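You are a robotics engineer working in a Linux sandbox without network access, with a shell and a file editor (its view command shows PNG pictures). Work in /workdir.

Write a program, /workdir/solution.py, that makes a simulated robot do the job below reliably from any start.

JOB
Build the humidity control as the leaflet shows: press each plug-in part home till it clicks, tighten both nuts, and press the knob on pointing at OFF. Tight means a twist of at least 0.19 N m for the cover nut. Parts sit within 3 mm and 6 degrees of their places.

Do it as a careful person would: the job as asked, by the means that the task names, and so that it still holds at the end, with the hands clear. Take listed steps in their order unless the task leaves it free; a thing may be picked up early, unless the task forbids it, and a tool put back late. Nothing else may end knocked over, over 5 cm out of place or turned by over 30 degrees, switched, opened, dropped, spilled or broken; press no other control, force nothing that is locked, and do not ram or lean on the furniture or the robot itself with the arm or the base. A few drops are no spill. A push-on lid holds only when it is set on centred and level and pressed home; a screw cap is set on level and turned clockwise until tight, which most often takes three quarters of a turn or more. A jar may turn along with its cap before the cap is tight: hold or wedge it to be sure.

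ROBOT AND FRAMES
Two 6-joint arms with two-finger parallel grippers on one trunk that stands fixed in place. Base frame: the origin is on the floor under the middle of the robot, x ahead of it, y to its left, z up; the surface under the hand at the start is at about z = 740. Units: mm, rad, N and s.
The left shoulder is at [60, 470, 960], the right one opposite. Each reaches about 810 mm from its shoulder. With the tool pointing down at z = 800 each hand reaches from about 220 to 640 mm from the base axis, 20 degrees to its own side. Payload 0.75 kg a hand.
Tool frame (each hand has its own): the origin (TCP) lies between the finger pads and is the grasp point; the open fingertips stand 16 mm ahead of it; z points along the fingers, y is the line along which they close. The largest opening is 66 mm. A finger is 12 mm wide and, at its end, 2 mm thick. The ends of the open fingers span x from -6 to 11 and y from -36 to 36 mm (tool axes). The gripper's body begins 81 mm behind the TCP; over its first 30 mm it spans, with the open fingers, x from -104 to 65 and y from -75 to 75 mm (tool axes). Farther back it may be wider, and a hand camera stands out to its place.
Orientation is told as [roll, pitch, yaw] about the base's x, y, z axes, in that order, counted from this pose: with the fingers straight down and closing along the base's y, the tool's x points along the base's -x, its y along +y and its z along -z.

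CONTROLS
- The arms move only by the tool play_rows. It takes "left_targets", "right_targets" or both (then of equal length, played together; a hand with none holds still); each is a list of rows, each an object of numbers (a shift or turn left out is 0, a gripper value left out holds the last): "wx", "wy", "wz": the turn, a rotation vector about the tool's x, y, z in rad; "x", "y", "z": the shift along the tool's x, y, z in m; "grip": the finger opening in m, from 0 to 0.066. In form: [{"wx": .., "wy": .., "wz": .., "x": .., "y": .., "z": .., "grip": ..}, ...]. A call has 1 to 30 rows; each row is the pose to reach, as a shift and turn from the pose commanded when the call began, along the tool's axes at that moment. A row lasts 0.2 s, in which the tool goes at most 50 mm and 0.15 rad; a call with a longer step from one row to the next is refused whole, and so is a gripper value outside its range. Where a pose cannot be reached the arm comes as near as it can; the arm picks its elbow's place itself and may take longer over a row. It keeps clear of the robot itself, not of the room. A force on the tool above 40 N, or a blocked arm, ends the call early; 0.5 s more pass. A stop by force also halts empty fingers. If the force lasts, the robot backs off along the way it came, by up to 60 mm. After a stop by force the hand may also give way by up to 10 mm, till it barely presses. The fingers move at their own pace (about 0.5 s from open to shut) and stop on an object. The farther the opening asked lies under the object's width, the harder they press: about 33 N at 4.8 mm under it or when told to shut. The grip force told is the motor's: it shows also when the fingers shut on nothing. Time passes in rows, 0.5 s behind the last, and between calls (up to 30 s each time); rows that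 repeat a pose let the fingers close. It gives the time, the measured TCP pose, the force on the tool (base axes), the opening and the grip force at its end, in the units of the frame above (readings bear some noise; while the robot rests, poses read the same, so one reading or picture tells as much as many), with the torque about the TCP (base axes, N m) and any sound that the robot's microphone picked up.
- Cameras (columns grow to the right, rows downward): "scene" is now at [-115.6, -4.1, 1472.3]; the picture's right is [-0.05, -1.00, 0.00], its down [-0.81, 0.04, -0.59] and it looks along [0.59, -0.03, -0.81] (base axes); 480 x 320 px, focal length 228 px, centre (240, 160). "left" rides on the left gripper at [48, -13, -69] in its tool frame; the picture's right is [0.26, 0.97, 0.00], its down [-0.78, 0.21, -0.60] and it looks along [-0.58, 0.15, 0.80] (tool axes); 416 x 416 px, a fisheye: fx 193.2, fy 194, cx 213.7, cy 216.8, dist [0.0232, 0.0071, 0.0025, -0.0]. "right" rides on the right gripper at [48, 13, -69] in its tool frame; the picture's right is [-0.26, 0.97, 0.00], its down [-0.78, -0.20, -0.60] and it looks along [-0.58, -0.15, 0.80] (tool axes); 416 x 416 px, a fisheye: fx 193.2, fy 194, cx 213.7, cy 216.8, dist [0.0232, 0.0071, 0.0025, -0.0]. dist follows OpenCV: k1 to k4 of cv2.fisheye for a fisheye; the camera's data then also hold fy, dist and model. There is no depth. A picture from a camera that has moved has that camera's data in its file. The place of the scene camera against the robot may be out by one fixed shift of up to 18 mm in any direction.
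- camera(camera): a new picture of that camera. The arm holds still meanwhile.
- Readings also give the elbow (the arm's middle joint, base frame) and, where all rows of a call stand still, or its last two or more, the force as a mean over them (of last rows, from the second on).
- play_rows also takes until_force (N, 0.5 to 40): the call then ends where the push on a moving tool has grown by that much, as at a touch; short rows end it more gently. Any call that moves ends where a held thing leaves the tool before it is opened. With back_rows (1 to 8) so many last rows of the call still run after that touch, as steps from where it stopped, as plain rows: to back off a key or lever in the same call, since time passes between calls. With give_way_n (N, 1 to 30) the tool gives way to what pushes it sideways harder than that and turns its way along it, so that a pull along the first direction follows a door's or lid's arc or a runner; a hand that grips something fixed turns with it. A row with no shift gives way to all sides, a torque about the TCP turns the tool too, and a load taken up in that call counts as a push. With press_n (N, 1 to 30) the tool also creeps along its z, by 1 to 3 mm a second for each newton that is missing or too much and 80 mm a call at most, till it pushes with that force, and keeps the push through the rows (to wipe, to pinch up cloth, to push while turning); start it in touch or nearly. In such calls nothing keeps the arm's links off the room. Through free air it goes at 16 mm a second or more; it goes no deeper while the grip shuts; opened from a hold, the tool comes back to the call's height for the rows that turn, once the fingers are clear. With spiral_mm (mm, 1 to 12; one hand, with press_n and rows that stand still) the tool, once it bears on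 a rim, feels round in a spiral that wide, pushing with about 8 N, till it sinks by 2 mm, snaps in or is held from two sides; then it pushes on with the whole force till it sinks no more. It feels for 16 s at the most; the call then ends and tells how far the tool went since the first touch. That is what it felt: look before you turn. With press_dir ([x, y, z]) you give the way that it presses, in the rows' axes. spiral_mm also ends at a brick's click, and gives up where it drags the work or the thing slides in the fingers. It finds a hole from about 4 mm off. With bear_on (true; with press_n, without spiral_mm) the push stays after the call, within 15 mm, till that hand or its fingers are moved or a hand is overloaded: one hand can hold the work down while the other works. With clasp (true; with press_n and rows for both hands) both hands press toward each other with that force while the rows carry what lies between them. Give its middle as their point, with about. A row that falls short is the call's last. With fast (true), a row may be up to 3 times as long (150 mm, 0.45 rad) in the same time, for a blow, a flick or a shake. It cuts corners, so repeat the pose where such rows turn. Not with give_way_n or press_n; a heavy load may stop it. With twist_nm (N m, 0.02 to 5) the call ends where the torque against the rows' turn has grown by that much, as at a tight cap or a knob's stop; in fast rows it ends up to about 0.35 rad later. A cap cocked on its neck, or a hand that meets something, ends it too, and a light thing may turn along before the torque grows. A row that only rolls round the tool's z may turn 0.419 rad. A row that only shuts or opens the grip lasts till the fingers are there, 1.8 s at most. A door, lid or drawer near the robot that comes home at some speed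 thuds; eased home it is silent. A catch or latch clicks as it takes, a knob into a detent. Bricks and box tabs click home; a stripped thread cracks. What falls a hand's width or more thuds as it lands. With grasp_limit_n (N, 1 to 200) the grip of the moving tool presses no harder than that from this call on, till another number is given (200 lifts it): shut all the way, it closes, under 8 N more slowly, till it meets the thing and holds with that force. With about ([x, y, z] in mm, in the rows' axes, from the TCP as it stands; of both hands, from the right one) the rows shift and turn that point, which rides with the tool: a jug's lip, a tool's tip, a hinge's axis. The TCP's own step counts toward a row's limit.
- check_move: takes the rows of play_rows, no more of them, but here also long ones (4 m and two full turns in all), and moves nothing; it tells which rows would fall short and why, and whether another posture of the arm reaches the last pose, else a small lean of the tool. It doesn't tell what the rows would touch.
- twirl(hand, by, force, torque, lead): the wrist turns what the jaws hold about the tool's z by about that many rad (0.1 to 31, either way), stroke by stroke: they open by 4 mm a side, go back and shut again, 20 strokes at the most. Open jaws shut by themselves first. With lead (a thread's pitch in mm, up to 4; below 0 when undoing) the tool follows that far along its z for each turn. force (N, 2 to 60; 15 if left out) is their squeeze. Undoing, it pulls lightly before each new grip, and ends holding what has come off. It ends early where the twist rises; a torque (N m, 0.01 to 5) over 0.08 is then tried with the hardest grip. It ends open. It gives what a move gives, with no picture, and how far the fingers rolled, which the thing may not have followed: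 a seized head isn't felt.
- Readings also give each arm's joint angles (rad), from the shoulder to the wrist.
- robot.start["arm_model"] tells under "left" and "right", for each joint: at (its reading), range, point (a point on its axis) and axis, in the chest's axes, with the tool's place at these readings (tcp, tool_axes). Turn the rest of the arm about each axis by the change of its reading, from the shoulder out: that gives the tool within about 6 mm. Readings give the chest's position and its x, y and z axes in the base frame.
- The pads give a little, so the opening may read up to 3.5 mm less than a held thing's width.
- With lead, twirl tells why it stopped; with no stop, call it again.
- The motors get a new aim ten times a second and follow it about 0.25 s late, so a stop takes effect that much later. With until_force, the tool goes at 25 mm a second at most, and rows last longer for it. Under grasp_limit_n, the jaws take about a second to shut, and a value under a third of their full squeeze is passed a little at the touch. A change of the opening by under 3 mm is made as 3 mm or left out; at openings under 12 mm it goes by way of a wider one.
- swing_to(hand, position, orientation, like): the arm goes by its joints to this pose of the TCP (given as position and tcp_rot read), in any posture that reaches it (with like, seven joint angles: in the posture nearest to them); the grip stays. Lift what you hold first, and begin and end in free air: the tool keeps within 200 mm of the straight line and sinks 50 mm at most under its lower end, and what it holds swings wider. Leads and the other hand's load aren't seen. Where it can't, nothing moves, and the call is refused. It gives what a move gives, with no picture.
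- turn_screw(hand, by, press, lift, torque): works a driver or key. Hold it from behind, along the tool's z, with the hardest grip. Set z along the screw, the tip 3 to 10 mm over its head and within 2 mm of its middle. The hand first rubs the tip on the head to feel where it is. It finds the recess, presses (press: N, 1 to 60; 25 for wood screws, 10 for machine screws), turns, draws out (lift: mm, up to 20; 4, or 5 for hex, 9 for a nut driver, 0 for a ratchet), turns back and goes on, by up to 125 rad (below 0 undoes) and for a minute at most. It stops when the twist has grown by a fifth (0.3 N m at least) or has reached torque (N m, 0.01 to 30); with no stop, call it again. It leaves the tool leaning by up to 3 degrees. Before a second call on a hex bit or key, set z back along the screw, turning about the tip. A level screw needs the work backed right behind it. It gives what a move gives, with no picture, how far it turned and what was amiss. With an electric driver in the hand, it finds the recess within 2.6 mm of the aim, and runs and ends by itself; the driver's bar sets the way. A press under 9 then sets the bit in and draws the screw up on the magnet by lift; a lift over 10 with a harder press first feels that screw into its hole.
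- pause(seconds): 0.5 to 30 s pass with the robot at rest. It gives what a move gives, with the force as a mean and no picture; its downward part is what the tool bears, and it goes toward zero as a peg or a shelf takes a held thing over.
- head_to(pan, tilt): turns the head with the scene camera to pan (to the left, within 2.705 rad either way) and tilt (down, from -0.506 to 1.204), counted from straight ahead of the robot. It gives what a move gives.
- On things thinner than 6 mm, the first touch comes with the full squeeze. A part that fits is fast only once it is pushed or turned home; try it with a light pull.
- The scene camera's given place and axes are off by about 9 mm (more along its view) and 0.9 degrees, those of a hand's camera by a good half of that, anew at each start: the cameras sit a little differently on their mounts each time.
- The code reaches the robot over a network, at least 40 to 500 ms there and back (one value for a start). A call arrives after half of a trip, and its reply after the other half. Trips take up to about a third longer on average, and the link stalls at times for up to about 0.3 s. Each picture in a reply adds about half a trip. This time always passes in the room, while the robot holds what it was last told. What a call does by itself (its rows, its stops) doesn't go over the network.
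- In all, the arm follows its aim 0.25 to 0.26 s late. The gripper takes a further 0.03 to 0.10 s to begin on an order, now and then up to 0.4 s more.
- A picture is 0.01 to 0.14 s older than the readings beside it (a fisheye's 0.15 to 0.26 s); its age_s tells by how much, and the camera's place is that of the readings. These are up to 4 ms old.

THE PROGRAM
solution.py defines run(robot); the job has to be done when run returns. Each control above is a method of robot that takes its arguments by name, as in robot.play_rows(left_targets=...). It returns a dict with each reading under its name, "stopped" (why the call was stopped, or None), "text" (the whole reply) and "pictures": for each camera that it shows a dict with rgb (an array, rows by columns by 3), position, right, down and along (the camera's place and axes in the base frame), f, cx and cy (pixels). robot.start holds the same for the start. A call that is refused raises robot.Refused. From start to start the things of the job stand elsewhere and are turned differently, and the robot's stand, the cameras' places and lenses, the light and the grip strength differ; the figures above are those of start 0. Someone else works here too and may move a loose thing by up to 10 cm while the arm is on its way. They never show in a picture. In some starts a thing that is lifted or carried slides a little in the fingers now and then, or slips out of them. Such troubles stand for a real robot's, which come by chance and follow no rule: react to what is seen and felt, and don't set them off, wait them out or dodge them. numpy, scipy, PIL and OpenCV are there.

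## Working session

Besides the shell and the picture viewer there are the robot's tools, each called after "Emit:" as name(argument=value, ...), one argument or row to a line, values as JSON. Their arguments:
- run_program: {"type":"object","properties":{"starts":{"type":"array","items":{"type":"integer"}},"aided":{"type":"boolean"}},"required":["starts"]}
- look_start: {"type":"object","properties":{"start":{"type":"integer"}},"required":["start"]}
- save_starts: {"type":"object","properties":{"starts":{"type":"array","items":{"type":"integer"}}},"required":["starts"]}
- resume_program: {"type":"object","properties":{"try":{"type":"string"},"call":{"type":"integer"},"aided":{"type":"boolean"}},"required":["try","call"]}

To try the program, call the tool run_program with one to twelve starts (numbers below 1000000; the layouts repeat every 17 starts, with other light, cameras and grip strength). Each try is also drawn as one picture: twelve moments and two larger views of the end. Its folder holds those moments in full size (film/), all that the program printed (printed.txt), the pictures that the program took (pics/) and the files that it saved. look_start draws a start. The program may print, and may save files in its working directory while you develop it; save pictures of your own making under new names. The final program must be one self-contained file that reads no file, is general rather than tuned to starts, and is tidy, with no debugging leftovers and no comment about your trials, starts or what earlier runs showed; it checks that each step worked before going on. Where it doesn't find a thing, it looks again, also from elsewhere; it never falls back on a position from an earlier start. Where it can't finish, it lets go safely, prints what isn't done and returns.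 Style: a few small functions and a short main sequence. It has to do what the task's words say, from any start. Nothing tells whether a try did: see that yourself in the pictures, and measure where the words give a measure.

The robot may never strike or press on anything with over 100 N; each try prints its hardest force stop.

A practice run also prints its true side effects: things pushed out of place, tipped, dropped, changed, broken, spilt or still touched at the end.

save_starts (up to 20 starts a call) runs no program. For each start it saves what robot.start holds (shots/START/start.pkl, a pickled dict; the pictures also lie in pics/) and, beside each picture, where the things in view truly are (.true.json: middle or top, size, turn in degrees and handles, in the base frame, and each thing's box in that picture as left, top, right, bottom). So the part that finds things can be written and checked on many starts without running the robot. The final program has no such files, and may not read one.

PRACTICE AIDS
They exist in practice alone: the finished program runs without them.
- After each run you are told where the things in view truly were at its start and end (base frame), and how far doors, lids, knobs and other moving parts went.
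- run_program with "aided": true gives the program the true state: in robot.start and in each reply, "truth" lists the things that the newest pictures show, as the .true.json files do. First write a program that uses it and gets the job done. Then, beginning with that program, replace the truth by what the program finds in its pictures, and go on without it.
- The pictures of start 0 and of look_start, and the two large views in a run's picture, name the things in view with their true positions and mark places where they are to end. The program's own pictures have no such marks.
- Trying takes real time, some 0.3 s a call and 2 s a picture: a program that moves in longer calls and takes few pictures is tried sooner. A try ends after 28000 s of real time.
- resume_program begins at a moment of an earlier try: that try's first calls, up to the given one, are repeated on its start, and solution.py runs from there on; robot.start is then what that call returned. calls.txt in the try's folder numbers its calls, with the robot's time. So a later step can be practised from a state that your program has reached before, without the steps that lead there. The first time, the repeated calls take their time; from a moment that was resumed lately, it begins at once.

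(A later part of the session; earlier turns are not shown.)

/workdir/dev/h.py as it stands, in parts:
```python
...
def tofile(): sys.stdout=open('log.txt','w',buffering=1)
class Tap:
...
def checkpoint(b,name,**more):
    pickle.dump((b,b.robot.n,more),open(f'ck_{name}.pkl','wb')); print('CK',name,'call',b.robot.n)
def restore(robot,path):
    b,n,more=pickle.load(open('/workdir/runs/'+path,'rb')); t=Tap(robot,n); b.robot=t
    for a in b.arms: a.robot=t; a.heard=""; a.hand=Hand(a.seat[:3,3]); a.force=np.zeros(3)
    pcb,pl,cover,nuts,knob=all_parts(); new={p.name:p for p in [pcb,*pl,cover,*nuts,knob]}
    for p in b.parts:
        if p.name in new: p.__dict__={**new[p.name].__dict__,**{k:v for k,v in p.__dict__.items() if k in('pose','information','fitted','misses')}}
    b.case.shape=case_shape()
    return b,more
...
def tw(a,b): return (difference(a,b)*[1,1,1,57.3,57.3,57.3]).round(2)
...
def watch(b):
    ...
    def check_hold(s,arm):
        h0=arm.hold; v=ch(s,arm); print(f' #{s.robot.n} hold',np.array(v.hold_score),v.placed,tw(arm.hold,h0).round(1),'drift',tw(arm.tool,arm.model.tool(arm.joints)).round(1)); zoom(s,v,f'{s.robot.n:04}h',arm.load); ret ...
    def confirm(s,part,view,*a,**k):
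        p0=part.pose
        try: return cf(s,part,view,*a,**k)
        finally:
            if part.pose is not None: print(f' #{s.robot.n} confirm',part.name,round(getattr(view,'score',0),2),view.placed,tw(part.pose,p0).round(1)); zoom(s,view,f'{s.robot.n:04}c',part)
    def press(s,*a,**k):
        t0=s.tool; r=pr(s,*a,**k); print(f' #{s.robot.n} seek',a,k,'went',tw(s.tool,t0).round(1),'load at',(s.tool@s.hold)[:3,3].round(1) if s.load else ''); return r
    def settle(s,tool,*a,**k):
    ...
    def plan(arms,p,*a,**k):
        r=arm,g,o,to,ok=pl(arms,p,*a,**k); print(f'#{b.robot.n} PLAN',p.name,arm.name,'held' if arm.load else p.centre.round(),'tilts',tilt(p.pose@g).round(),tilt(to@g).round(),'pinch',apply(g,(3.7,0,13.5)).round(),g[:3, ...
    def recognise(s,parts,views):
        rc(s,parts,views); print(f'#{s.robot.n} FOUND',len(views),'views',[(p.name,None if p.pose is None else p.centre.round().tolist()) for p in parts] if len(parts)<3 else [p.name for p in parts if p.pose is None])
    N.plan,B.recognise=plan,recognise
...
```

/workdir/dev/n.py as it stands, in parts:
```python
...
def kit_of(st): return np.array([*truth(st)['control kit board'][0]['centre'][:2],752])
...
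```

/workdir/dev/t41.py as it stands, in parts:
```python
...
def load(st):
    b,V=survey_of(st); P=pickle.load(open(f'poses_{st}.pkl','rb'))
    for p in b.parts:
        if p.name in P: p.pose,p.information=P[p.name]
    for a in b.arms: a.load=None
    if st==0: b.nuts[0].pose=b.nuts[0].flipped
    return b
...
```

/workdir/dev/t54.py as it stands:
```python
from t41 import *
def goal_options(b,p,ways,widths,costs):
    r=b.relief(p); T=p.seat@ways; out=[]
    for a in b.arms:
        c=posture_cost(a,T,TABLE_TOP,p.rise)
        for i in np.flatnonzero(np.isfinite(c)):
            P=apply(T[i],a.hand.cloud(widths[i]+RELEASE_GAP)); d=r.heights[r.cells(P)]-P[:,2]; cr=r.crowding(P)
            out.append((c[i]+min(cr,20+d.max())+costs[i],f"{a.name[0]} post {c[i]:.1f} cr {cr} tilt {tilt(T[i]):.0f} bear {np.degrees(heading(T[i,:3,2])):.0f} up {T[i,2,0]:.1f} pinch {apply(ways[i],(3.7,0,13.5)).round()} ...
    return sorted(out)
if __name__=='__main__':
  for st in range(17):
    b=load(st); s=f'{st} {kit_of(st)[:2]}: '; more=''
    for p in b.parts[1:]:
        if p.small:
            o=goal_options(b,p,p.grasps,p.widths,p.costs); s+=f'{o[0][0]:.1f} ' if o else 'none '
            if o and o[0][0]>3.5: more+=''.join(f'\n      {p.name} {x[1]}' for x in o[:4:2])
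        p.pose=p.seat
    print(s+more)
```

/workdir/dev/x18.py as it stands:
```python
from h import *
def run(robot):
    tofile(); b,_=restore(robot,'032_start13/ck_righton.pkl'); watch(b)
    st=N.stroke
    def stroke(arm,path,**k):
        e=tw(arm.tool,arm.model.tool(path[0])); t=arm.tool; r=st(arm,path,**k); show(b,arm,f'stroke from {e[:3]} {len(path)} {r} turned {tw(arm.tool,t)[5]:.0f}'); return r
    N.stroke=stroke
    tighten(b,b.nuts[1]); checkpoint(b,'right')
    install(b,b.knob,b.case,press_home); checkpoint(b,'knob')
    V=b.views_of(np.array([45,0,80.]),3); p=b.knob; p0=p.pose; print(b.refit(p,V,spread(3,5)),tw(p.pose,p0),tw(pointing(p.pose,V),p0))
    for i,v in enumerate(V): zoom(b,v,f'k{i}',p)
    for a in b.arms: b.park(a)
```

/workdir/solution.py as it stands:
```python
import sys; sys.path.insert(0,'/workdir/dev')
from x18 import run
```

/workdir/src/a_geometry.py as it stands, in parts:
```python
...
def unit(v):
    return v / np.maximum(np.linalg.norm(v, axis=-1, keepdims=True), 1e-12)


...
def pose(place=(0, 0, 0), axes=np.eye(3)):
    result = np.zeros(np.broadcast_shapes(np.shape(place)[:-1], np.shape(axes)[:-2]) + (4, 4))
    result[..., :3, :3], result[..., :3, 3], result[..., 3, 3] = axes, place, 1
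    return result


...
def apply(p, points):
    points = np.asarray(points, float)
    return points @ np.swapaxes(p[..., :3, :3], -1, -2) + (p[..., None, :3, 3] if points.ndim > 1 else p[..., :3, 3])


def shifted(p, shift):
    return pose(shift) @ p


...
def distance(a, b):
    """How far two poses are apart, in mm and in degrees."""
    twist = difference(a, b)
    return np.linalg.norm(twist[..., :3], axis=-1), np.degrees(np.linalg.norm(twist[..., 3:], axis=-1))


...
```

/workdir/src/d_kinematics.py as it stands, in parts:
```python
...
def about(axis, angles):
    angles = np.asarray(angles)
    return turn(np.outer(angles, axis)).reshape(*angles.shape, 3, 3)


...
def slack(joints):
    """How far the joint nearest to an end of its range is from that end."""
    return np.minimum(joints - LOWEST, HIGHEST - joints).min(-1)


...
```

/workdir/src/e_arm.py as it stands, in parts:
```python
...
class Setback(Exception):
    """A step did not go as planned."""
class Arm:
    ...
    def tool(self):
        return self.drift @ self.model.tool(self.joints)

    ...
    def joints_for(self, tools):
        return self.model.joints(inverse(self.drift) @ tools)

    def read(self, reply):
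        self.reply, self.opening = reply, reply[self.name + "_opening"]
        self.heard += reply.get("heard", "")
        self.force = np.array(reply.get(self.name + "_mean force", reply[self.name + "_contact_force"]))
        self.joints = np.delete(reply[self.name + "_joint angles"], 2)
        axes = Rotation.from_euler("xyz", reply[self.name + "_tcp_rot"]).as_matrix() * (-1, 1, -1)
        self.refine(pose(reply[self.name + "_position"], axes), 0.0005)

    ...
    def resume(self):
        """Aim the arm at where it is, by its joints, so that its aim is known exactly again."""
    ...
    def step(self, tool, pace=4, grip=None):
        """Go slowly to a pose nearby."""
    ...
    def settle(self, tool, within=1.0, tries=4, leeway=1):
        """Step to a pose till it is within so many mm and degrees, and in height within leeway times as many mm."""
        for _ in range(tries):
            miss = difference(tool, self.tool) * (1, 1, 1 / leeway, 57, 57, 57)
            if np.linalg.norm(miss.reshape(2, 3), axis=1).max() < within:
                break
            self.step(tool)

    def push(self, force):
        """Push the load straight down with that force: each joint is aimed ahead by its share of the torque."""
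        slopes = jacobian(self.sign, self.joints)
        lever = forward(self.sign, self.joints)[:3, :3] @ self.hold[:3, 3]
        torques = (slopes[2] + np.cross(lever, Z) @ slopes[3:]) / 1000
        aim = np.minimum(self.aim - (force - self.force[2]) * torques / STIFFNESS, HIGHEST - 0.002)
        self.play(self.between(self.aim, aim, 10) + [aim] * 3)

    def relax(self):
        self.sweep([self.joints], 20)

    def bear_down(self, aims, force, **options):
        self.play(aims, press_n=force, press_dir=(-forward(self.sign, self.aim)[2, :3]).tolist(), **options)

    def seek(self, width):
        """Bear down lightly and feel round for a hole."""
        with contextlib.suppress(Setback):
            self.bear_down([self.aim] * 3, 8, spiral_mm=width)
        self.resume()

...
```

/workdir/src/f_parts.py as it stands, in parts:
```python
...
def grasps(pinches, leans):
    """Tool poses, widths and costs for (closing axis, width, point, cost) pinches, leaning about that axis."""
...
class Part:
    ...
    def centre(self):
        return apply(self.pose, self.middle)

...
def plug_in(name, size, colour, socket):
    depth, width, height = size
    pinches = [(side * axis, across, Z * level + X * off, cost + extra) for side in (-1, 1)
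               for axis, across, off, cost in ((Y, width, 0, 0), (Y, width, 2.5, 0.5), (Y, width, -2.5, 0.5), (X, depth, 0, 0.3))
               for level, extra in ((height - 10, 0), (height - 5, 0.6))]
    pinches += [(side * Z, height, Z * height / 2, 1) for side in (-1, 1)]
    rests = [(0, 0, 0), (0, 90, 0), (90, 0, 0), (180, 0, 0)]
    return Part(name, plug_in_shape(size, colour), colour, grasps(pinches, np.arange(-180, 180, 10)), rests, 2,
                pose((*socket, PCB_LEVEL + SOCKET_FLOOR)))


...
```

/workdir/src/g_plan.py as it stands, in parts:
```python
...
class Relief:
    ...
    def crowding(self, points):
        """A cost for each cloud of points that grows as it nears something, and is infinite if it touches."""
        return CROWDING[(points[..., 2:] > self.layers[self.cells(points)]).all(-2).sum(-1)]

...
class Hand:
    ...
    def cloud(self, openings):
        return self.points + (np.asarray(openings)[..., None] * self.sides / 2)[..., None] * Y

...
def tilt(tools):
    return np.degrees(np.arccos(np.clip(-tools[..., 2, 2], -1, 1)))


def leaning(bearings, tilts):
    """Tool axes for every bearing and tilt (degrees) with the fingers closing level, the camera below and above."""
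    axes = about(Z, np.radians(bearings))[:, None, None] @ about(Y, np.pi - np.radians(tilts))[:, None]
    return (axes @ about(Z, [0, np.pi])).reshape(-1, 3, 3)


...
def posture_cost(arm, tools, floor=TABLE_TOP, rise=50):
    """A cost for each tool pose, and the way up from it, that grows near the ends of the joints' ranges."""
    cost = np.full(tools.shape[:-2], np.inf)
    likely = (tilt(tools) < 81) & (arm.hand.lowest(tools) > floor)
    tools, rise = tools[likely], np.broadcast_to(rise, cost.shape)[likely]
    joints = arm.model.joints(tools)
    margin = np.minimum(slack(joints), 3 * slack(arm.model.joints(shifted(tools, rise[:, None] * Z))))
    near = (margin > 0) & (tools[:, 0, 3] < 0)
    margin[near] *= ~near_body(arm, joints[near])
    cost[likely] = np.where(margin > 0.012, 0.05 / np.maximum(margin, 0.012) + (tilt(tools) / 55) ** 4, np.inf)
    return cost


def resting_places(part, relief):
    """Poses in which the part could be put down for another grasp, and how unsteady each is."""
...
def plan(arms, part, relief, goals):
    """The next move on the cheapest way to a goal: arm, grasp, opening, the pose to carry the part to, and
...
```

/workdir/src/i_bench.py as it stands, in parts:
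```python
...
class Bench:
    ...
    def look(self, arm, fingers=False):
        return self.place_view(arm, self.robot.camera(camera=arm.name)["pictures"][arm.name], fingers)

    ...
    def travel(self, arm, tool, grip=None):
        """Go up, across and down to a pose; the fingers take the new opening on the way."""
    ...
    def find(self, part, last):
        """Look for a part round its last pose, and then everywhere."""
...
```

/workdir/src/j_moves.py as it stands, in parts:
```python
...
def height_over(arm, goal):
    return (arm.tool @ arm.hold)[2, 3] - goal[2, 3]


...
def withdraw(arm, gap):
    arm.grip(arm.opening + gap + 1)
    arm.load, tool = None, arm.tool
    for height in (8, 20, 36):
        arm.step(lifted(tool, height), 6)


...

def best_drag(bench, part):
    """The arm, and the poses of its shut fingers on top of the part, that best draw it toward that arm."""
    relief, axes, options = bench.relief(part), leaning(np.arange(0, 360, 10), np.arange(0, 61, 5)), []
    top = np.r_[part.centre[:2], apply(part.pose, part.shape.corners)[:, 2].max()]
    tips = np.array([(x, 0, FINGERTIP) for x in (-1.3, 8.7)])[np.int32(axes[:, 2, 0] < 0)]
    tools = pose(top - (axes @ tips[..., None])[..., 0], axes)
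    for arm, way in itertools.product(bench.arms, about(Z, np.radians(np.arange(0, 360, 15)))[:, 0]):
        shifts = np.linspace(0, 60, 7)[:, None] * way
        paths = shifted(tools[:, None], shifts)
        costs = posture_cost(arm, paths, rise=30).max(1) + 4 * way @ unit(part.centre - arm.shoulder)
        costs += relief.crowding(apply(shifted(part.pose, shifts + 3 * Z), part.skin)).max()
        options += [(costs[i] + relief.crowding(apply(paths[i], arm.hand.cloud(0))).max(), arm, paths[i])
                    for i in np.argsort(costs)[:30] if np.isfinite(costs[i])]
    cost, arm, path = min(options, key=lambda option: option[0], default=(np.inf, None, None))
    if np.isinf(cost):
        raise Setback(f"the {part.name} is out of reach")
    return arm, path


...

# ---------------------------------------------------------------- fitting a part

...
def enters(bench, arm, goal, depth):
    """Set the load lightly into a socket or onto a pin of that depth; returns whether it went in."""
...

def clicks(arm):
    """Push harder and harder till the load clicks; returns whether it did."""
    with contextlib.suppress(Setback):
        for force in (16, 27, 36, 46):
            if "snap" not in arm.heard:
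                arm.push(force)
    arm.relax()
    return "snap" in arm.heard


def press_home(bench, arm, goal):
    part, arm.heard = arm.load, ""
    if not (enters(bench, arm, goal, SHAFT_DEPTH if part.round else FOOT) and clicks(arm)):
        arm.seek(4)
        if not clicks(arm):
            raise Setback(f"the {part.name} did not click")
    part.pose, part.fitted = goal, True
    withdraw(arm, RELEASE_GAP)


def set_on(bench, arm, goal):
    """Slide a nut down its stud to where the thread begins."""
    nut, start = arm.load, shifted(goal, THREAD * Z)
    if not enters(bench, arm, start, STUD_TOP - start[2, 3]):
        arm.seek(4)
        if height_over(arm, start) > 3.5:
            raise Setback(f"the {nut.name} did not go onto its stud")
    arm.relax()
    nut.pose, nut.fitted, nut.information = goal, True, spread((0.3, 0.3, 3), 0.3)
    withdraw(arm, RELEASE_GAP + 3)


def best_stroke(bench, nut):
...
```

```bash
cd /workdir; python - <<'E'
def sub(f,a,b):
    s=open(f).read(); assert s.count(a)==1,(f,s.count(a),a); open(f,'w').write(s.replace(a,b))
F='src/f_parts.py'
sub(F,'''    pinches = [(side * axis, across, Z * level + X * off, cost + extra) for side in (-1, 1)
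               for axis, across, off, cost in ((Y, width, 0, 0), (Y, width, 2.5, 0.5), (Y, width, -2.5, 0.5), (X, depth, 0, 0.3))
               for level, extra in ((height - 10, 0), (height - 5, 0.6))]
''','''    spots = [(Y, width, X * off, abs(off) / 5) for off in (0, 2.5, -2.5, 6, -6, 9.5, -9.5) if abs(off) < max(depth / 2 - 4, 3)]
    spots += [(X, depth, Y * off, 0.3 + abs(off) / 5) for off in (0, 6, -6) if size == RELAY or not off]
    pinches = [(side * axis, across, Z * level + off, cost + extra) for side in (-1, 1) for axis, across, off, cost in spots
               for level, extra in ((height - 10, 0), (height - 5, 0.6))]
''')
sub(F,'grasps(pinches, np.arange(-180, 180, 10)), rests, 2,','grasps(pinches, np.arange(-180, 180, 5)), rests, 2,')
E
cd dev; export OMP_NUM_THREADS=1 OPENBLAS_NUM_THREADS=1; cat > t56.py <<'E'
from t54 import *
for st in (2,3,5,7,11,0):
    b=load(st); print(st,kit_of(st)[:2])
    for p in b.parts[1:7]:
        if 'relay' in p.name or 'fuse' in p.name and st in(2,3):
            o=[x for x in goal_options(b,p,p.grasps,p.widths,p.costs)]
            o=sorted(o,key=lambda x:float(x[1].split()[2])+float(x[1].split()[4])+float(x[1].split('|')[1]))
            for x in o[:4:2]: print('    ',p.name,x[1])
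        p.pose=p.seat
E
sed -i 's/if cr>9 else '"''"')))/if cr>9 else '"''"')+f" |{costs[i]}"))/' t54.py; python t56.py | cut -c1-170
```

```text
2 [520. -60.]
     red fuse r post 0.6 cr 0.4 tilt 40 bear 0 up 0.6 pinch [ 0.  0. 19.] sl 0.14 |0.6
     red fuse r post 0.7 cr 1.0 tilt 35 bear 0 up 0.6 pinch [ 0.  0. 14.] sl 0.09 |0.0
     purple fuse l post 2.1 cr 1.0 tilt 60 bear 0 up -0.9 pinch [-2.  0. 19.] sl 0.07 |1.1
     purple fuse r post 2.5 cr 1.0 tilt 60 bear 0 up -0.9 pinch [-2.  0. 19.] sl 0.05 |1.1
     first relay r post 0.6 cr 0.1 tilt 40 bear 0 up 0.6 pinch [ 0.  0. 25.] sl 0.15 |0.0
     first relay r post 0.7 cr 0.1 tilt 40 bear 0 up -0.6 pinch [ 0.  0. 25.] sl 0.13 |0.0
     second relay r post 0.4 cr 0.4 tilt 25 bear 0 up -0.4 pinch [ 0.  0. 25.] sl 0.15 |0.0
     second relay r post 0.6 cr 0.4 tilt 20 bear 0 up 0.3 pinch [ 0.  0. 25.] sl 0.09 |0.0
3 [520. -10.]
     red fuse l post 0.8 cr 0.4 tilt 40 bear 0 up 0.6 pinch [ 0.  0. 19.] sl 0.09 |0.6
     red fuse l post 0.9 cr 0.4 tilt 45 bear 0 up 0.7 pinch [ 0.  0. 19.] sl 0.12 |0.6
     purple fuse l post 0.8 cr 0.4 tilt 40 bear -90 up 0.6 pinch [ 0.  0. 14.] sl 0.09 |0.3
     purple fuse l post 0.9 cr 0.4 tilt 35 bear -90 up 0.6 pinch [ 0.  0. 14.] sl 0.07 |0.3
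     first relay r post 2.9 cr 0.1 tilt 55 bear 0 up -0.8 pinch [-9.  0. 30.] sl 0.03 |2.5
     first relay r post 3.9 cr 0.4 tilt 60 bear 0 up -0.9 pinch [-6.  0. 30.] sl 0.02 |1.7999999999999998
     second relay r post 0.7 cr 1.0 tilt 35 bear 0 up 0.6 pinch [-2.  0. 30.] sl 0.10 |1.1
     second relay r post 0.7 cr 2.5 tilt 35 bear 0 up 0.6 pinch [ 0.  0. 30.] sl 0.09 |0.6
5 [520. -10.]
     first relay r post 2.5 cr 0.1 tilt 55 bear 0 up -0.8 pinch [ 0.  0. 30.] sl 0.03 |0.6
     first relay r post 2.7 cr 0.1 tilt 60 bear 0 up -0.9 pinch [ 0.  0. 30.] sl 0.04 |0.6
     second relay r post 0.8 cr 1.0 tilt 30 bear 0 up 0.5 pinch [ 0.  0. 30.] sl 0.07 |0.6
     second relay r post 1.2 cr 0.4 tilt 30 bear 0 up -0.5 pinch [-2.  0. 30.] sl 0.05 |1.1
7 [520.  40.]
     first relay l post 1.2 cr 0.1 tilt 45 bear 0 up 0.7 pinch [ 0.  0. 25.] sl 0.07 |0.0
     first relay l post 1.4 cr 0.1 tilt 45 bear 0 up -0.7 pinch [ 0.  0. 25.] sl 0.05 |0.0
     second relay r post 1.8 cr 2.5 tilt 55 bear 0 up -0.8 pinch [-9.  0. 30.] sl 0.06 |2.5
     second relay r post 2.4 cr 2.5 tilt 45 bear 0 up 0.7 pinch [-10.   0.  30.] sl 0.03 |2.5
11 [520. -10.]
     first relay r post 2.8 cr 0.1 tilt 55 bear 0 up -0.8 pinch [-2.  0. 30.] sl 0.03 |1.1
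     first relay r post 3.4 cr 0.1 tilt 60 bear 0 up -0.9 pinch [ 0.  0. 30.] sl 0.03 |0.6
     second relay r post 0.5 cr 1.0 tilt 35 bear 0 up 0.6 pinch [-2.  0. 30.] sl 0.13 |1.1
     second relay r post 0.8 cr 1.0 tilt 30 bear 0 up 0.5 pinch [-2.  0. 30.] sl 0.07 |1.1
0 [470.  40.]
     first relay l post 0.4 cr 0.1 tilt 25 bear 0 up 0.4 pinch [ 0.  0. 25.] sl 0.14 |0.0
     first relay l post 0.4 cr 0.1 tilt 30 bear 0 up -0.5 pinch [ 0.  0. 25.] sl 0.17 |0.0
     second relay r post 0.8 cr 1.0 tilt 30 bear 0 up 0.5 pinch [ 0.  0. 30.] sl 0.07 |0.6
     second relay r post 1.0 cr 0.4 tilt 30 bear 0 up -0.5 pinch [-2.  0. 30.] sl 0.06 |1.1
```

```bash
cd /workdir; cat > dev/ed.py <<'E'
def sub(f,a,b):
    s=open(f).read(); assert s.count(a)==1,(f,s.count(a),a); open(f,'w').write(s.replace(a,b))
def between(f,a,b,new):
    s=open(f).read(); i=s.index(a); j=s.index(b,i) if b else len(s); open(f,'w').write(s[:i]+new+s[j:])
A,B,C,D,E,F,G,H,I,J,K=[f'/workdir/src/{n}.py' for n in 'a_geometry b_models c_vision d_kinematics e_arm f_parts g_plan h_search i_bench j_moves k_job'.split()]
E
cd dev; python - <<'EOF'
from ed import *
sub(G,'''    cost[likely] = np.where(margin > 0.012, 0.05 / np.maximum(margin, 0.012) + (tilt(tools) / 55) ** 4, np.inf)
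''','''    weakness = 20 * np.maximum(joints[:, 1] - HIGHEST[1] + 0.13, 0)
    cost[likely] = np.where(margin > 0.012, 0.05 / np.maximum(margin, 0.012) + weakness + (tilt(tools) / 55) ** 4, np.inf)
''')
between(J,'def best_drag(','# ---------------------------------------------------------------- fitting a part','''def best_touch(bench, part, shifts):
    """A cost, an arm and the poses of its shut fingers on top of the part, for following these shifts."""
    relief, axes = bench.relief(part), leaning(np.arange(0, 360, 10), np.arange(0, 61, 5))
    top = np.r_[part.centre[:2], apply(part.pose, part.shape.corners)[:, 2].max()]
    tips = np.array([(x, 0, FINGERTIP) for x in (-1.3, 8.7)])[np.int32(axes[:, 2, 0] < 0)]
    tools = pose(top - (axes @ tips[..., None])[..., 0], axes)
    options = [(np.inf, None, None)]
    for arm, way in itertools.product(bench.arms, shifts):
        paths = shifted(tools[:, None], way)
        costs = posture_cost(arm, paths, rise=30).max(1) + way[-1] @ unit(part.centre - arm.shoulder) / 15
        options += [(costs[i] + relief.crowding(apply(paths[i], arm.hand.cloud(0))).max(), arm, paths[i])
                    for i in np.argsort(costs)[:40] if np.isfinite(costs[i])]
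    return min(options, key=lambda option: option[0])


def touch(bench, part, shifts):
    """Set the shut fingers on top of a part; returns the arm and its poses along the best of the shifts."""
    _, arm, path = best_touch(bench, part, shifts)
    if arm is None:
        raise Setback(f"the {part.name} is out of reach")
    bench.travel(arm, shifted(path[0], 25 * Z), 0)
    bench.look(arm)
    arm.step(shifted(path[0], 8 * Z))
    arm.settle(shifted(path[0], Z), 1.2, 4, 1.5)
    arm.hold = pose((PAD_MIDDLE, 0, FINGERTIP))
    return arm, path


def drag(bench, part):
    """Draw a part that cannot be grasped toward an arm."""
    relief = bench.relief(part)
    ways = about(Z, np.radians(np.arange(0, 360, 15)))[:, None, 0] * np.linspace(0, 60, 7)[:, None]
    arm, path = touch(bench, part, [way for way in ways if relief.crowding(apply(shifted(part.pose, way + 3 * Z), part.skin)).max() < 2])
    joints = arm.joints_for(path)
    arm.bear_down([arm.aim] * 4 + list(arm.aim + np.repeat(joints - joints[0], 3, 0)), 4)
    arm.resume()
    arm.step(shifted(arm.tool, 20 * Z))
    last, part.pose = shifted(part.pose, path[-1, :3, 3] - path[0, :3, 3]), None
    bench.find(part, last)


''')
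between(J,'def clicks(arm)','def set_on','''def clicks(arm):
    """Push harder and harder till there is a click; returns whether there was."""
    with contextlib.suppress(Setback):
        for force in (16, 27, 36, 46):
            if "snap" not in arm.heard:
                arm.push(force)
    arm.relax()
    return "snap" in arm.heard


def press_home(bench, arm, goal):
    """Press the load in till it clicks. An arm at full stretch is too weak for that, and leaves it to the fingertips."""
    part, arm.heard = arm.load, ""
    depth = SHAFT_DEPTH if part.round else FOOT
    if not (enters(bench, arm, goal, depth) and clicks(arm)):
        arm.seek(4)
    if not clicks(arm):
        bench.check_hold(arm)
        if height_over(arm, goal) > 0.65 * depth or distance(part.pose, goal)[1] > 6:
            raise Setback(f"the {part.name} did not go in")
    part.pose, part.fitted = goal, "snap" in arm.heard
    withdraw(arm, RELEASE_GAP)
    if not part.fitted:
        arm, path = touch(bench, part, np.zeros((1, 1, 3)))
        arm.heard = ""
        part.fitted = clicks(arm)
        arm.step(shifted(path[0], 25 * Z))
    if not part.fitted:
        raise Setback(f"the {part.name} did not click")


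''')
EOF
export OMP_NUM_THREADS=1 OPENBLAS_NUM_THREADS=1; timeout 570 python -u t41.py 3 5 7 11 15 2 2>&1 | cut -c1-420; cat > t57.py <<'E'
from t41 import *
b=load(15); p=b.plug_ins[0]; t=time.time()
relief=b.relief(p); ways = about(Z, np.radians(np.arange(0, 360, 15)))[:, None, 0] * np.linspace(0, 60, 7)[:, None]
W=[way for way in ways if relief.crowding(apply(shifted(p.pose, way + 3 * Z), p.skin)).max() < 2]
for k in range(3):
    c,a,path=best_touch(b,p,W); print(len(W),c,a and a.name,time.time()-t)
    if a is None: break
    d=path[-1,:3,3]-path[0,:3,3]; print(d,tilt(path[0]),path[0,:3,2],path[0,2,0],slack(a.joints_for(path)))
    p.pose=shifted(p.pose,d); print(p.centre,plan(b.arms,p,b.relief(p),resting_places(p,b.relief(p))[0]) is not None)
E
python t57.py
```

```text
3: red+ sen+ first relay l55>35(2,0,0) r15>15(0,0,0) r30>60(0,6,0); sec+ gre+ orange plug r25>65(2,4,0); left nut r50>50(1,3,0); kno+ 28s
5: red+ sen+ first relay l45>45(1,1,0) r55>55(1,4,0); sec+ gre+ kno+ 26s
7: pur+ sensor l35>55(0,4,0); first relay l45>45(1,1,0) l45>45(1,2,0); second relay l40>50(0,1,0) r35>55(0,3,0); gre+ orange plug l26>74(0,3,0); cov+ lef+ 26s
11: red fuse l35>56(2,1,0); pur+ sen+ first relay l45>45(1,1,0) r55>55(1,5,0); sec+ gre+ orange plug r30>60(0,2,0); blu+ 29s
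15: circuit board l55>55(2,4,0); red fuse NONE; pur+ sen+ fir+ sec+ green plug r25>65(0,2,1); 23s
2: red+ purple fuse l40>50(0,3,0); fir+ sec+ 22s
13 1.9202049875733294 right 0.2838587760925293
[  0. -60.   0.] 50.000000000000014 [ 0.72  0.26 -0.64] -0.7660444431189779 [0.04 0.07 0.1  0.13 0.13 0.1  0.08]
[136.81  -6.88   4.17] True
13 2.372593804618848 right 7.89588189125061
[ 30.   -51.96   0.  ] 45.00000000000001 [ 0.71  0.   -0.71] -0.7071067811865477 [0.07 0.08 0.08 0.09 0.09 0.1  0.1 ]
[166.81 -58.84   4.17] True
13 2.6196774453499674 right 10.733651161193848
[ 30.   -51.96   0.  ] 45.00000000000001 [ 0.71  0.   -0.71] -0.7071067811865477 [0.1  0.1  0.1  0.1  0.09 0.09 0.09]
[ 196.81 -110.8     4.17] False
```

```bash
cd /workdir/dev; python - <<'EOF'
from ed import *
sub(J,'''    arm, path = touch(bench, part, [way for way in ways if relief.crowding(apply(shifted(part.pose, way + 3 * Z), part.skin)).max() < 2])
''','''    arm, path = touch(bench, part, [way for way in ways if -190 < part.centre[0] + way[-1, 0] < 150
                                    and relief.crowding(apply(shifted(part.pose, way + 3 * Z), part.skin)).max() < 2])
''')
h='/workdir/dev/h.py'
sub(h,'''        r=arm,g,o,to,ok=pl(arms,p,*a,**k); print(''','''        r=pl(arms,p,*a,**k)
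        if r is None: print(f'#{b.robot.n} PLAN',p.name,'NONE',p.centre.round()); return r
        arm,g,o,to,ok=r; print(''')
sub(h,"'o',round(o),ok or to[:3,3].round()); return r","'o',round(o),'sl',slack(arm.model.joints(to@g)).round(2),ok or to[:3,3].round()); return r")
sub(h,"def recognise(s,parts,views):\n        rc(s,parts,views);","def recognise(s,parts,views,*a):\n        rc(s,parts,views,*a);")
sub(h,"round(getattr(view,'score',0),2)","getattr(view,'score',0)")
sub(h,"'load at',(s.tool@s.hold)[:3,3].round(1) if s.load else '')","'load at',(s.tool@s.hold)[:3,3].round(1) if s.load else '')")
open(h,'a').write('''
def instrument(b):
    watch(b); ps,st,vf=N.persist,N.stroke,N.verify
    def persist(bench,part,move):
        r=ps(bench,part,move)
        if move is not N.make_reachable or part is bench.knob:
            print('TIME',round(max(a.reply['time'] for a in bench.arms)),end=' '); checkpoint(bench,'ready' if move is N.make_reachable else part.name.replace(' ','_'))
        return r
    def stroke(arm,path,**k):
        e=tw(arm.tool,arm.model.tool(path[0])); r=st(arm,path,**k); print(f' #{arm.robot.n} stroke from',e[:3].round(1),len(path),r); return r
    def verify(bench,part):
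        try: return vf(bench,part)
        finally: print(f'#{bench.robot.n} VERIFY',part.name,tw(part.pose,part.seat).round(1))
    N.persist,N.stroke,N.verify=persist,stroke,verify
def full(robot):
    tofile(); B=N.Bench
    class Bench2:
        def __new__(c,r): N.Bench=B; b=B(r); instrument(b); return b
    N.Bench=Bench2; N.run(Tap(robot))
def carry_on(robot,path):
    tofile(); b,_=restore(robot,path); instrument(b); ps=N.persist; started=[]
    def persist(bench,part,move):
        if move is N.make_reachable: return True
        name=path.split('ck_')[1][:-4]
        if name=='ready': started.append(1)
        if started: return ps(bench,part,move)
        if name==part.name.replace(' ','_'): started.append(1)
        return True
    N.persist=persist; N.Bench=lambda r:b; N.run(robot)
''')
EOF
cat > x19.py <<'E'
from h import *
def run(robot): full(robot)
E
cd ..; sed -i 's/from x[0-9]* import/from x19 import/' solution.py; cd dev; python -c "import x19"; python -m pyflakes --version; cat ../src/[a-k]_*.py > /tmp/all.py; python -m pyflakes /tmp/all.py; wc /tmp/all.py
```

```text
 1782 11297 91271 /tmp/all.py
python3.13: No module named pyflakes
python3.13: No module named pyflakes
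```

Emit:
run_program(
  starts=[17,20,22,24,25,32],
)

```text
start 17: the program did not end by itself; ended at 82 s after 46 calls; force stops 0; side effects: none; picture: runs/034_start17/film.png
truly, at the start (base frame, mm): circuit board middle [540.0, 295.0, 796.0], turned -90.0 degrees; control cover middle [599.0, -290.0, 781.0], turned 6.0 degrees; plug-in relay middle [330.0, 274.0, 763.0], turned 74.0 degrees; plug-in relay middle [402.0, 250.0, 763.0], turned 20.0 degrees; purple fuse middle [375.0, 185.0, 764.0], turned -90.0 degrees; red fuse middle [416.0, 403.0, 756.0], turned 2.0 degrees; humidity sensor middle [392.0, -7.0, 759.0], turned -146.0 degrees; green terminal plug middle [320.0, -180.0, 758.0], turned -120.0 degrees; orange terminal plug middle [340.0, -29.0, 758.0], turned 19.0 degrees; blue terminal plug middle [409.0, -249.0, 758.0], turned -117.0 degrees; grey terminal plug middle [404.0, -98.0, 758.0], turned 60.0 degrees; cover nut middle [424.0, -318.0, 758.0], turned 8.0 degrees; cover nut middle [277.0, -300.0, 746.0], turned 166.0 degrees; control knob middle [358.0, 70.0, 762.0], turned -96.0 degrees; control kit board middle [470.0, 40.0, 750.0], turned -90.0 degrees; control case middle [515.0, 40.0, 787.0], turned -90.0 degrees
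truly, at the end (base frame, mm): circuit board middle [540.0, 295.0, 796.0], turned -90.0 degrees; control cover middle [599.0, -290.0, 781.0], turned 6.0 degrees; plug-in relay middle [330.0, 274.0, 763.0], turned 74.0 degrees; plug-in relay middle [402.0, 250.0, 763.0], turned 20.0 degrees; purple fuse middle [375.0, 185.0, 764.0], turned -90.0 degrees; red fuse middle [416.0, 403.0, 756.0], turned 2.0 degrees; humidity sensor middle [392.0, -7.0, 759.0], turned -146.0 degrees; green terminal plug middle [320.0, -180.0, 758.0], turned -120.0 degrees; orange terminal plug middle [340.0, -29.0, 758.0], turned 19.0 degrees; blue terminal plug middle [409.0, -249.0, 758.0], turned -117.0 degrees; grey terminal plug middle [404.0, -98.0, 758.0], turned 60.0 degrees; cover nut middle [424.0, -318.0, 758.0], turned 8.0 degrees; cover nut middle [277.0, -300.0, 746.0], turned 166.0 degrees; control knob middle [358.0, 70.0, 762.0], turned -96.0 degrees; control kit board middle [470.0, 40.0, 750.0], turned -90.0 degrees; control case middle [515.0, 40.0, 787.0], turned -90.0 degrees

start 20: the program did not end by itself; ended at 83 s after 46 calls; force stops 0; side effects: none; picture: runs/034_start20/film.png
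truly, at the start (base frame, mm): circuit board middle [590.0, 245.0, 796.0], turned -90.0 degrees; control cover middle [590.0, -265.0, 783.0], turned -90.0 degrees; plug-in relay middle [452.0, 342.0, 763.0], turned -37.0 degrees; plug-in relay middle [604.0, 119.0, 763.0], turned 63.0 degrees; purple fuse middle [425.0, 135.0, 764.0], turned -90.0 degrees; red fuse middle [371.0, -40.0, 756.0], turned 89.0 degrees; humidity sensor middle [533.0, 120.0, 759.0], turned 131.0 degrees; green terminal plug middle [361.0, -199.0, 758.0], turned -76.0 degrees; orange terminal plug middle [367.0, -92.0, 758.0], turned 134.0 degrees; blue terminal plug middle [363.0, -360.0, 758.0], turned 89.0 degrees; grey terminal plug middle [425.0, -150.0, 765.0], turned -90.0 degrees; cover nut middle [482.0, -342.0, 758.0], turned -69.0 degrees; cover nut middle [436.0, -401.0, 749.0], turned 34.0 degrees; control knob middle [451.0, 23.0, 762.0], turned 171.0 degrees; control kit board middle [520.0, -10.0, 750.0], turned -90.0 degrees; control case middle [565.0, -10.0, 787.0], turned -90.0 degrees
truly, at the end (base frame, mm): circuit board middle [590.0, 245.0, 796.0], turned -90.0 degrees; control cover middle [590.0, -265.0, 783.0], turned -90.0 degrees; plug-in relay middle [452.0, 342.0, 763.0], turned -37.0 degrees; plug-in relay middle [604.0, 119.0, 763.0], turned 63.0 degrees; purple fuse middle [425.0, 135.0, 764.0], turned -90.0 degrees; humidity sensor middle [533.0, 120.0, 759.0], turned 131.0 degrees; green terminal plug middle [361.0, -199.0, 758.0], turned -76.0 degrees; orange terminal plug middle [367.0, -92.0, 758.0], turned 134.0 degrees; blue terminal plug middle [363.0, -360.0, 758.0], turned 89.0 degrees; grey terminal plug middle [425.0, -150.0, 765.0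], turned -90.0 degrees; cover nut middle [482.0, -342.0, 758.0], turned -69.0 degrees; cover nut middle [436.0, -401.0, 749.0], turned 34.0 degrees; control knob middle [451.0, 23.0, 762.0], turned 171.0 degrees; control kit board middle [520.0, -10.0, 750.0], turned -90.0 degrees; control case middle [565.0, -10.0, 787.0], turned -90.0 degrees

start 22: the program did not end by itself; ended at 82 s after 46 calls; force stops 0; side effects: none; picture: runs/034_start22/film.png
truly, at the start (base frame, mm): circuit board middle [590.0, 245.0, 796.0], turned -90.0 degrees; control cover middle [613.0, -366.0, 782.0], turned 160.0 degrees; plug-in relay middle [464.0, 283.0, 763.0], turned 63.0 degrees; plug-in relay middle [329.0, 239.0, 754.0], turned 173.0 degrees; purple fuse middle [410.0, 104.0, 756.0], turned -159.0 degrees; red fuse middle [616.0, 119.0, 756.0], turned 19.0 degrees; humidity sensor middle [467.0, 87.0, 759.0], turned 30.0 degrees; green terminal plug middle [350.0, -171.0, 753.0], turned -169.0 degrees; orange terminal plug middle [425.0, -90.0, 765.0], turned -90.0 degrees; blue terminal plug middle [399.0, -246.0, 758.0], turned 145.0 degrees; grey terminal plug middle [425.0, -150.0, 765.0], turned -90.0 degrees; cover nut middle [465.0, -335.0, 758.0], turned -90.0 degrees; cover nut middle [418.0, -365.0, 758.0], turned 75.0 degrees; control knob middle [443.0, 22.0, 762.0], turned 106.0 degrees; control kit board middle [520.0, -10.0, 750.0], turned -90.0 degrees; control case middle [565.0, -10.0, 787.0], turned -90.0 degrees
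truly, at the end (base frame, mm): circuit board middle [590.0, 245.0, 796.0], turned -90.0 degrees; control cover middle [613.0, -366.0, 782.0], turned 160.0 degrees; plug-in relay middle [464.0, 283.0, 763.0], turned 63.0 degrees; plug-in relay middle [329.0, 239.0, 754.0], turned 173.0 degrees; purple fuse middle [410.0, 104.0, 756.0], turned -159.0 degrees; red fuse middle [616.0, 119.0, 756.0], turned 19.0 degrees; humidity sensor middle [467.0, 87.0, 759.0], turned 30.0 degrees; green terminal plug middle [350.0, -171.0, 753.0], turned -169.0 degrees; orange terminal plug middle [425.0, -90.0, 765.0], turned -90.0 degrees; blue terminal plug middle [399.0, -246.0, 758.0], turned 145.0 degrees; grey terminal plug middle [425.0, -150.0, 765.0], turned -90.0 degrees; cover nut middle [465.0, -335.0, 758.0], turned -90.0 degrees; cover nut middle [418.0, -365.0, 758.0], turned 75.0 degrees; control knob middle [443.0, 22.0, 762.0], turned 106.0 degrees; control kit board middle [520.0, -10.0, 750.0], turned -90.0 degrees; control case middle [565.0, -10.0, 787.0], turned -90.0 degrees

start 24: the program ran to its end; ended at 867 s after 372 calls; force stops 2, the hardest at 44 N; side effects: none; picture: runs/034_start24/film.png
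truly, at the start (base frame, mm): circuit board middle [590.0, 295.0, 796.0], turned -90.0 degrees; control cover middle [620.0, -240.0, 783.0], turned 86.0 degrees; plug-in relay middle [371.0, 448.0, 757.0], turned 80.0 degrees; plug-in relay middle [496.0, 368.0, 763.0], turned -71.0 degrees; purple fuse middle [416.0, 157.0, 756.0], turned 99.0 degrees; red fuse middle [522.0, 440.0, 744.0], turned 157.0 degrees; humidity sensor middle [455.0, 85.0, 759.0], turned 158.0 degrees; green terminal plug middle [372.0, -176.0, 758.0], turned -66.0 degrees; orange terminal plug middle [352.0, -26.0, 754.0], turned 54.0 degrees; blue terminal plug middle [393.0, -231.0, 758.0], turned 107.0 degrees; grey terminal plug middle [374.0, -94.0, 758.0], turned -102.0 degrees; cover nut middle [470.0, -250.0, 758.0], turned 91.0 degrees; cover nut middle [355.0, -358.0, 747.0], turned -90.0 degrees; control knob middle [446.0, 20.0, 762.0], turned -85.0 degrees; control kit board middle [520.0, 40.0, 750.0], turned -90.0 degrees; control case middle [565.0, 40.0, 787.0], turned -90.0 degrees
truly, at the end (base frame, mm): circuit board middle [566.0, 40.0, 800.0], turned -90.0 degrees; control cover middle [620.0, -240.0, 783.0], turned 86.0 degrees; plug-in relay middle [371.0, 448.0, 757.0], turned 80.0 degrees; plug-in relay middle [496.0, 367.0, 763.0], turned -72.0 degrees; purple fuse middle [577.0, 91.0, 775.0], turned 90.0 degrees; red fuse middle [565.0, 69.0, 781.0], turned 91.0 degrees; humidity sensor middle [455.0, 85.0, 759.0], turned 158.0 degrees; green terminal plug middle [372.0, -176.0, 758.0], turned -66.0 degrees; orange terminal plug middle [352.0, -26.0, 754.0], turned 54.0 degrees; blue terminal plug middle [393.0, -231.0, 758.0], turned 107.0 degrees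; grey terminal plug middle [374.0, -94.0, 758.0], turned -102.0 degrees; cover nut middle [470.0, -250.0, 758.0], turned 91.0 degrees; cover nut middle [355.0, -358.0, 747.0], turned -90.0 degrees; control knob middle [446.0, 20.0, 762.0], turned -85.0 degrees

start 25: the program ran to its end; ended at 2373 s after 1306 calls; force stops 6, the hardest at 42 N; side effects: none; picture: runs/034_start25/film.png
truly, at the start (base frame, mm): circuit board middle [540.0, 195.0, 796.0], turned -90.0 degrees; control cover middle [526.0, -391.0, 783.0], turned 94.0 degrees; plug-in relay middle [413.0, 163.0, 763.0], turned -70.0 degrees; plug-in relay middle [331.0, 53.0, 763.0], turned 56.0 degrees; purple fuse middle [375.0, 85.0, 764.0], turned -90.0 degrees; humidity sensor middle [411.0, 41.0, 759.0], turned 115.0 degrees; green terminal plug middle [321.0, -239.0, 758.0], turned -80.0 degrees; orange terminal plug middle [399.0, -155.0, 758.0], turned -101.0 degrees; blue terminal plug middle [313.0, -330.0, 758.0], turned 33.0 degrees; grey terminal plug middle [375.0, -200.0, 765.0], turned -90.0 degrees; cover nut middle [415.0, -385.0, 758.0], turned -90.0 degrees; cover nut middle [305.0, -451.0, 752.0], turned 116.0 degrees; control knob middle [398.0, -55.0, 762.0], turned -54.0 degrees; control kit board middle [470.0, -60.0, 750.0], turned -90.0 degrees; control case middle [515.0, -60.0, 787.0], turned -90.0 degrees
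truly, at the end (base frame, mm): circuit board middle [513.0, -59.0, 800.0], turned -90.0 degrees; control cover middle [514.0, -58.0, 791.0], turned -90.0 degrees; cover nut middle [514.0, 28.0, 817.0], turned -13.0 degrees; cover nut middle [514.0, -144.0, 817.0], turned -130.0 degrees; control knob middle [513.0, -59.0, 834.0], turned -83.0 degrees

start 32: the program ran to its end; ended at 2724 s after 1045 calls; force stops 0; side effects: hs pcb is still touched; picture: runs/034_start32/film.png
truly, at the start (base frame, mm): circuit board middle [590.0, 145.0, 796.0], turned -90.0 degrees; control cover middle [590.0, -365.0, 783.0], turned -90.0 degrees; plug-in relay middle [496.0, 176.0, 763.0], turned 116.0 degrees; plug-in relay middle [496.0, 287.0, 757.0], turned 112.0 degrees; purple fuse middle [548.0, 25.0, 756.0], turned -134.0 degrees; red fuse middle [657.0, -58.0, 756.0], turned 9.0 degrees; humidity sensor middle [473.0, 10.0, 759.0], turned 58.0 degrees; green terminal plug middle [400.0, -334.0, 758.0], turned 111.0 degrees; orange terminal plug middle [381.0, -179.0, 758.0], turned -132.0 degrees; blue terminal plug middle [451.0, -353.0, 758.0], turned -4.0 degrees; grey terminal plug middle [381.0, -257.0, 758.0], turned 19.0 degrees; cover nut middle [465.0, -402.0, 758.0], turned 127.0 degrees; cover nut middle [438.0, -477.0, 758.0], turned 162.0 degrees; control knob middle [425.0, -110.0, 762.0], turned -20.0 degrees; control kit board middle [520.0, -110.0, 750.0], turned -90.0 degrees; control case middle [565.0, -110.0, 787.0], turned -90.0 degrees
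truly, at the end (base frame, mm): circuit board middle [554.0, 166.0, 1012.0], turned -92.0 degrees; control cover middle [586.0, -368.0, 783.0], turned -90.0 degrees; plug-in relay middle [492.0, 173.0, 763.0], turned 118.0 degrees; plug-in relay middle [496.0, 287.0, 756.0], turned 103.0 degrees; purple fuse middle [544.0, 22.0, 756.0], turned -134.0 degrees; red fuse middle [653.0, -60.0, 756.0], turned 9.0 degrees; humidity sensor middle [469.0, 7.0, 759.0], turned 58.0 degrees; green terminal plug middle [397.0, -337.0, 758.0], turned 111.0 degrees; orange terminal plug middle [377.0, -182.0, 758.0], turned -132.0 degrees; blue terminal plug middle [447.0, -356.0, 758.0], turned -4.0 degrees; grey terminal plug middle [377.0, -259.0, 758.0], turned 19.0 degrees; cover nut middle [461.0, -405.0, 758.0], turned 127.0 degrees; cover nut middle [434.0, -480.0, 758.0], turned 162.0 degrees; control knob middle [421.0, -113.0, 762.0], turned -20.0 degrees; control case middle [561.0, -113.0, 787.0], turned -90.0 degrees; control kit board middle [516.0, -113.0, 750.0], turned -90.0 degrees
```

```bash
cd /workdir/runs; for s in 17 20 22; do echo == $s; tail -3 034_start$s/log.txt | cut -c1-300; tail -5 034_start$s/printed.txt | cut -c1-300; done; ls -la --time-style=full-iso 034_start*/log.txt 034_start*/solution.py | cut -c24-
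```

```text
== 17
#46 PLAN red fuse left [-54. 363.   4.] tilts 35.0 55.0 pinch [-2. -0. 14.] [0. 1. 0.] cam up -0.8 o 31 sl 0.37 True
#46 PLAN purple fuse left [-95. 145.  12.] tilts 10.0 10.0 pinch [-0.  0. 14.] [-1. -0. -0.] cam up 0.2 o 18 sl 0.3 True
#46 PLAN sensor left [-78. -47.   7.] tilts 50.0 41.0 pinch [-0.  1. 22.] [-0.   1.  -0.2] cam up -0.6 o 38 sl 0.28 True
== 20
#46 PLAN purple fuse left [-95. 145.  12.] tilts 40.0 40.0 pinch [-0.  0. 14.] [ 1.  0. -0.] cam up 0.6 o 18 sl 0.09 True
#46 PLAN sensor left [ 13. 130.   7.] tilts 10.0 10.0 pinch [ 0. -0. 22.] [-0. -1.  0.] cam up 0.2 o 35 sl 0.13 [-110.    1.    7.]
#46 PLAN first relay left [-68. 352.  11.] tilts 45.0 45.0 pinch [-0. -0. 18.] [ 0.  0. -1.] cam up -0.7 o 44 sl 0.36 [-93. -15.  14.]
== 22
#46 PLAN purple fuse left [-110.  114.    4.] tilts 40.0 50.0 pinch [-4. -0. 14.] [-0.  1. -0.] cam up -0.8 o 28 sl 0.22 True
#46 PLAN sensor left [-53.  97.   7.] tilts 15.0 15.0 pinch [-0.  0. 22.] [-0.  1.  0.] cam up -0.3 o 35 sl 0.23 [-123.   -1.    7.]
#46 PLAN first relay left [-56. 293.  11.] tilts 45.0 45.0 pinch [-0. -0. 25.] [-1. -0. -0.] cam up 0.7 o 37 sl 0.26 [-115.  -15.    0.]
t   435 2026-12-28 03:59:28.328206250 +0000 034_start17/log.txt
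t    66 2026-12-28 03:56:15.128860084 +0000 034_start17/solution.py
t   598 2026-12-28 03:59:31.972206384 +0000 034_start20/log.txt
t    66 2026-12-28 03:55:56.333962714 +0000 034_start20/solution.py
t   601 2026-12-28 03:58:37.488204392 +0000 034_start22/log.txt
t    66 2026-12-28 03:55:56.213053392 +0000 034_start22/solution.py
t 10002 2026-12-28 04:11:00.460231547 +0000 034_start24/log.txt
t    66 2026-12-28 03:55:56.437796218 +0000 034_start24/solution.py
t 48903 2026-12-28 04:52:25.956322390 +0000 034_start25/log.txt
t    66 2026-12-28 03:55:56.459532137 +0000 034_start25/solution.py
t 11376 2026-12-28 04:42:08.740299831 +0000 034_start32/log.txt
t    66 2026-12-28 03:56:14.676183241 +0000 034_start32/solution.py
```

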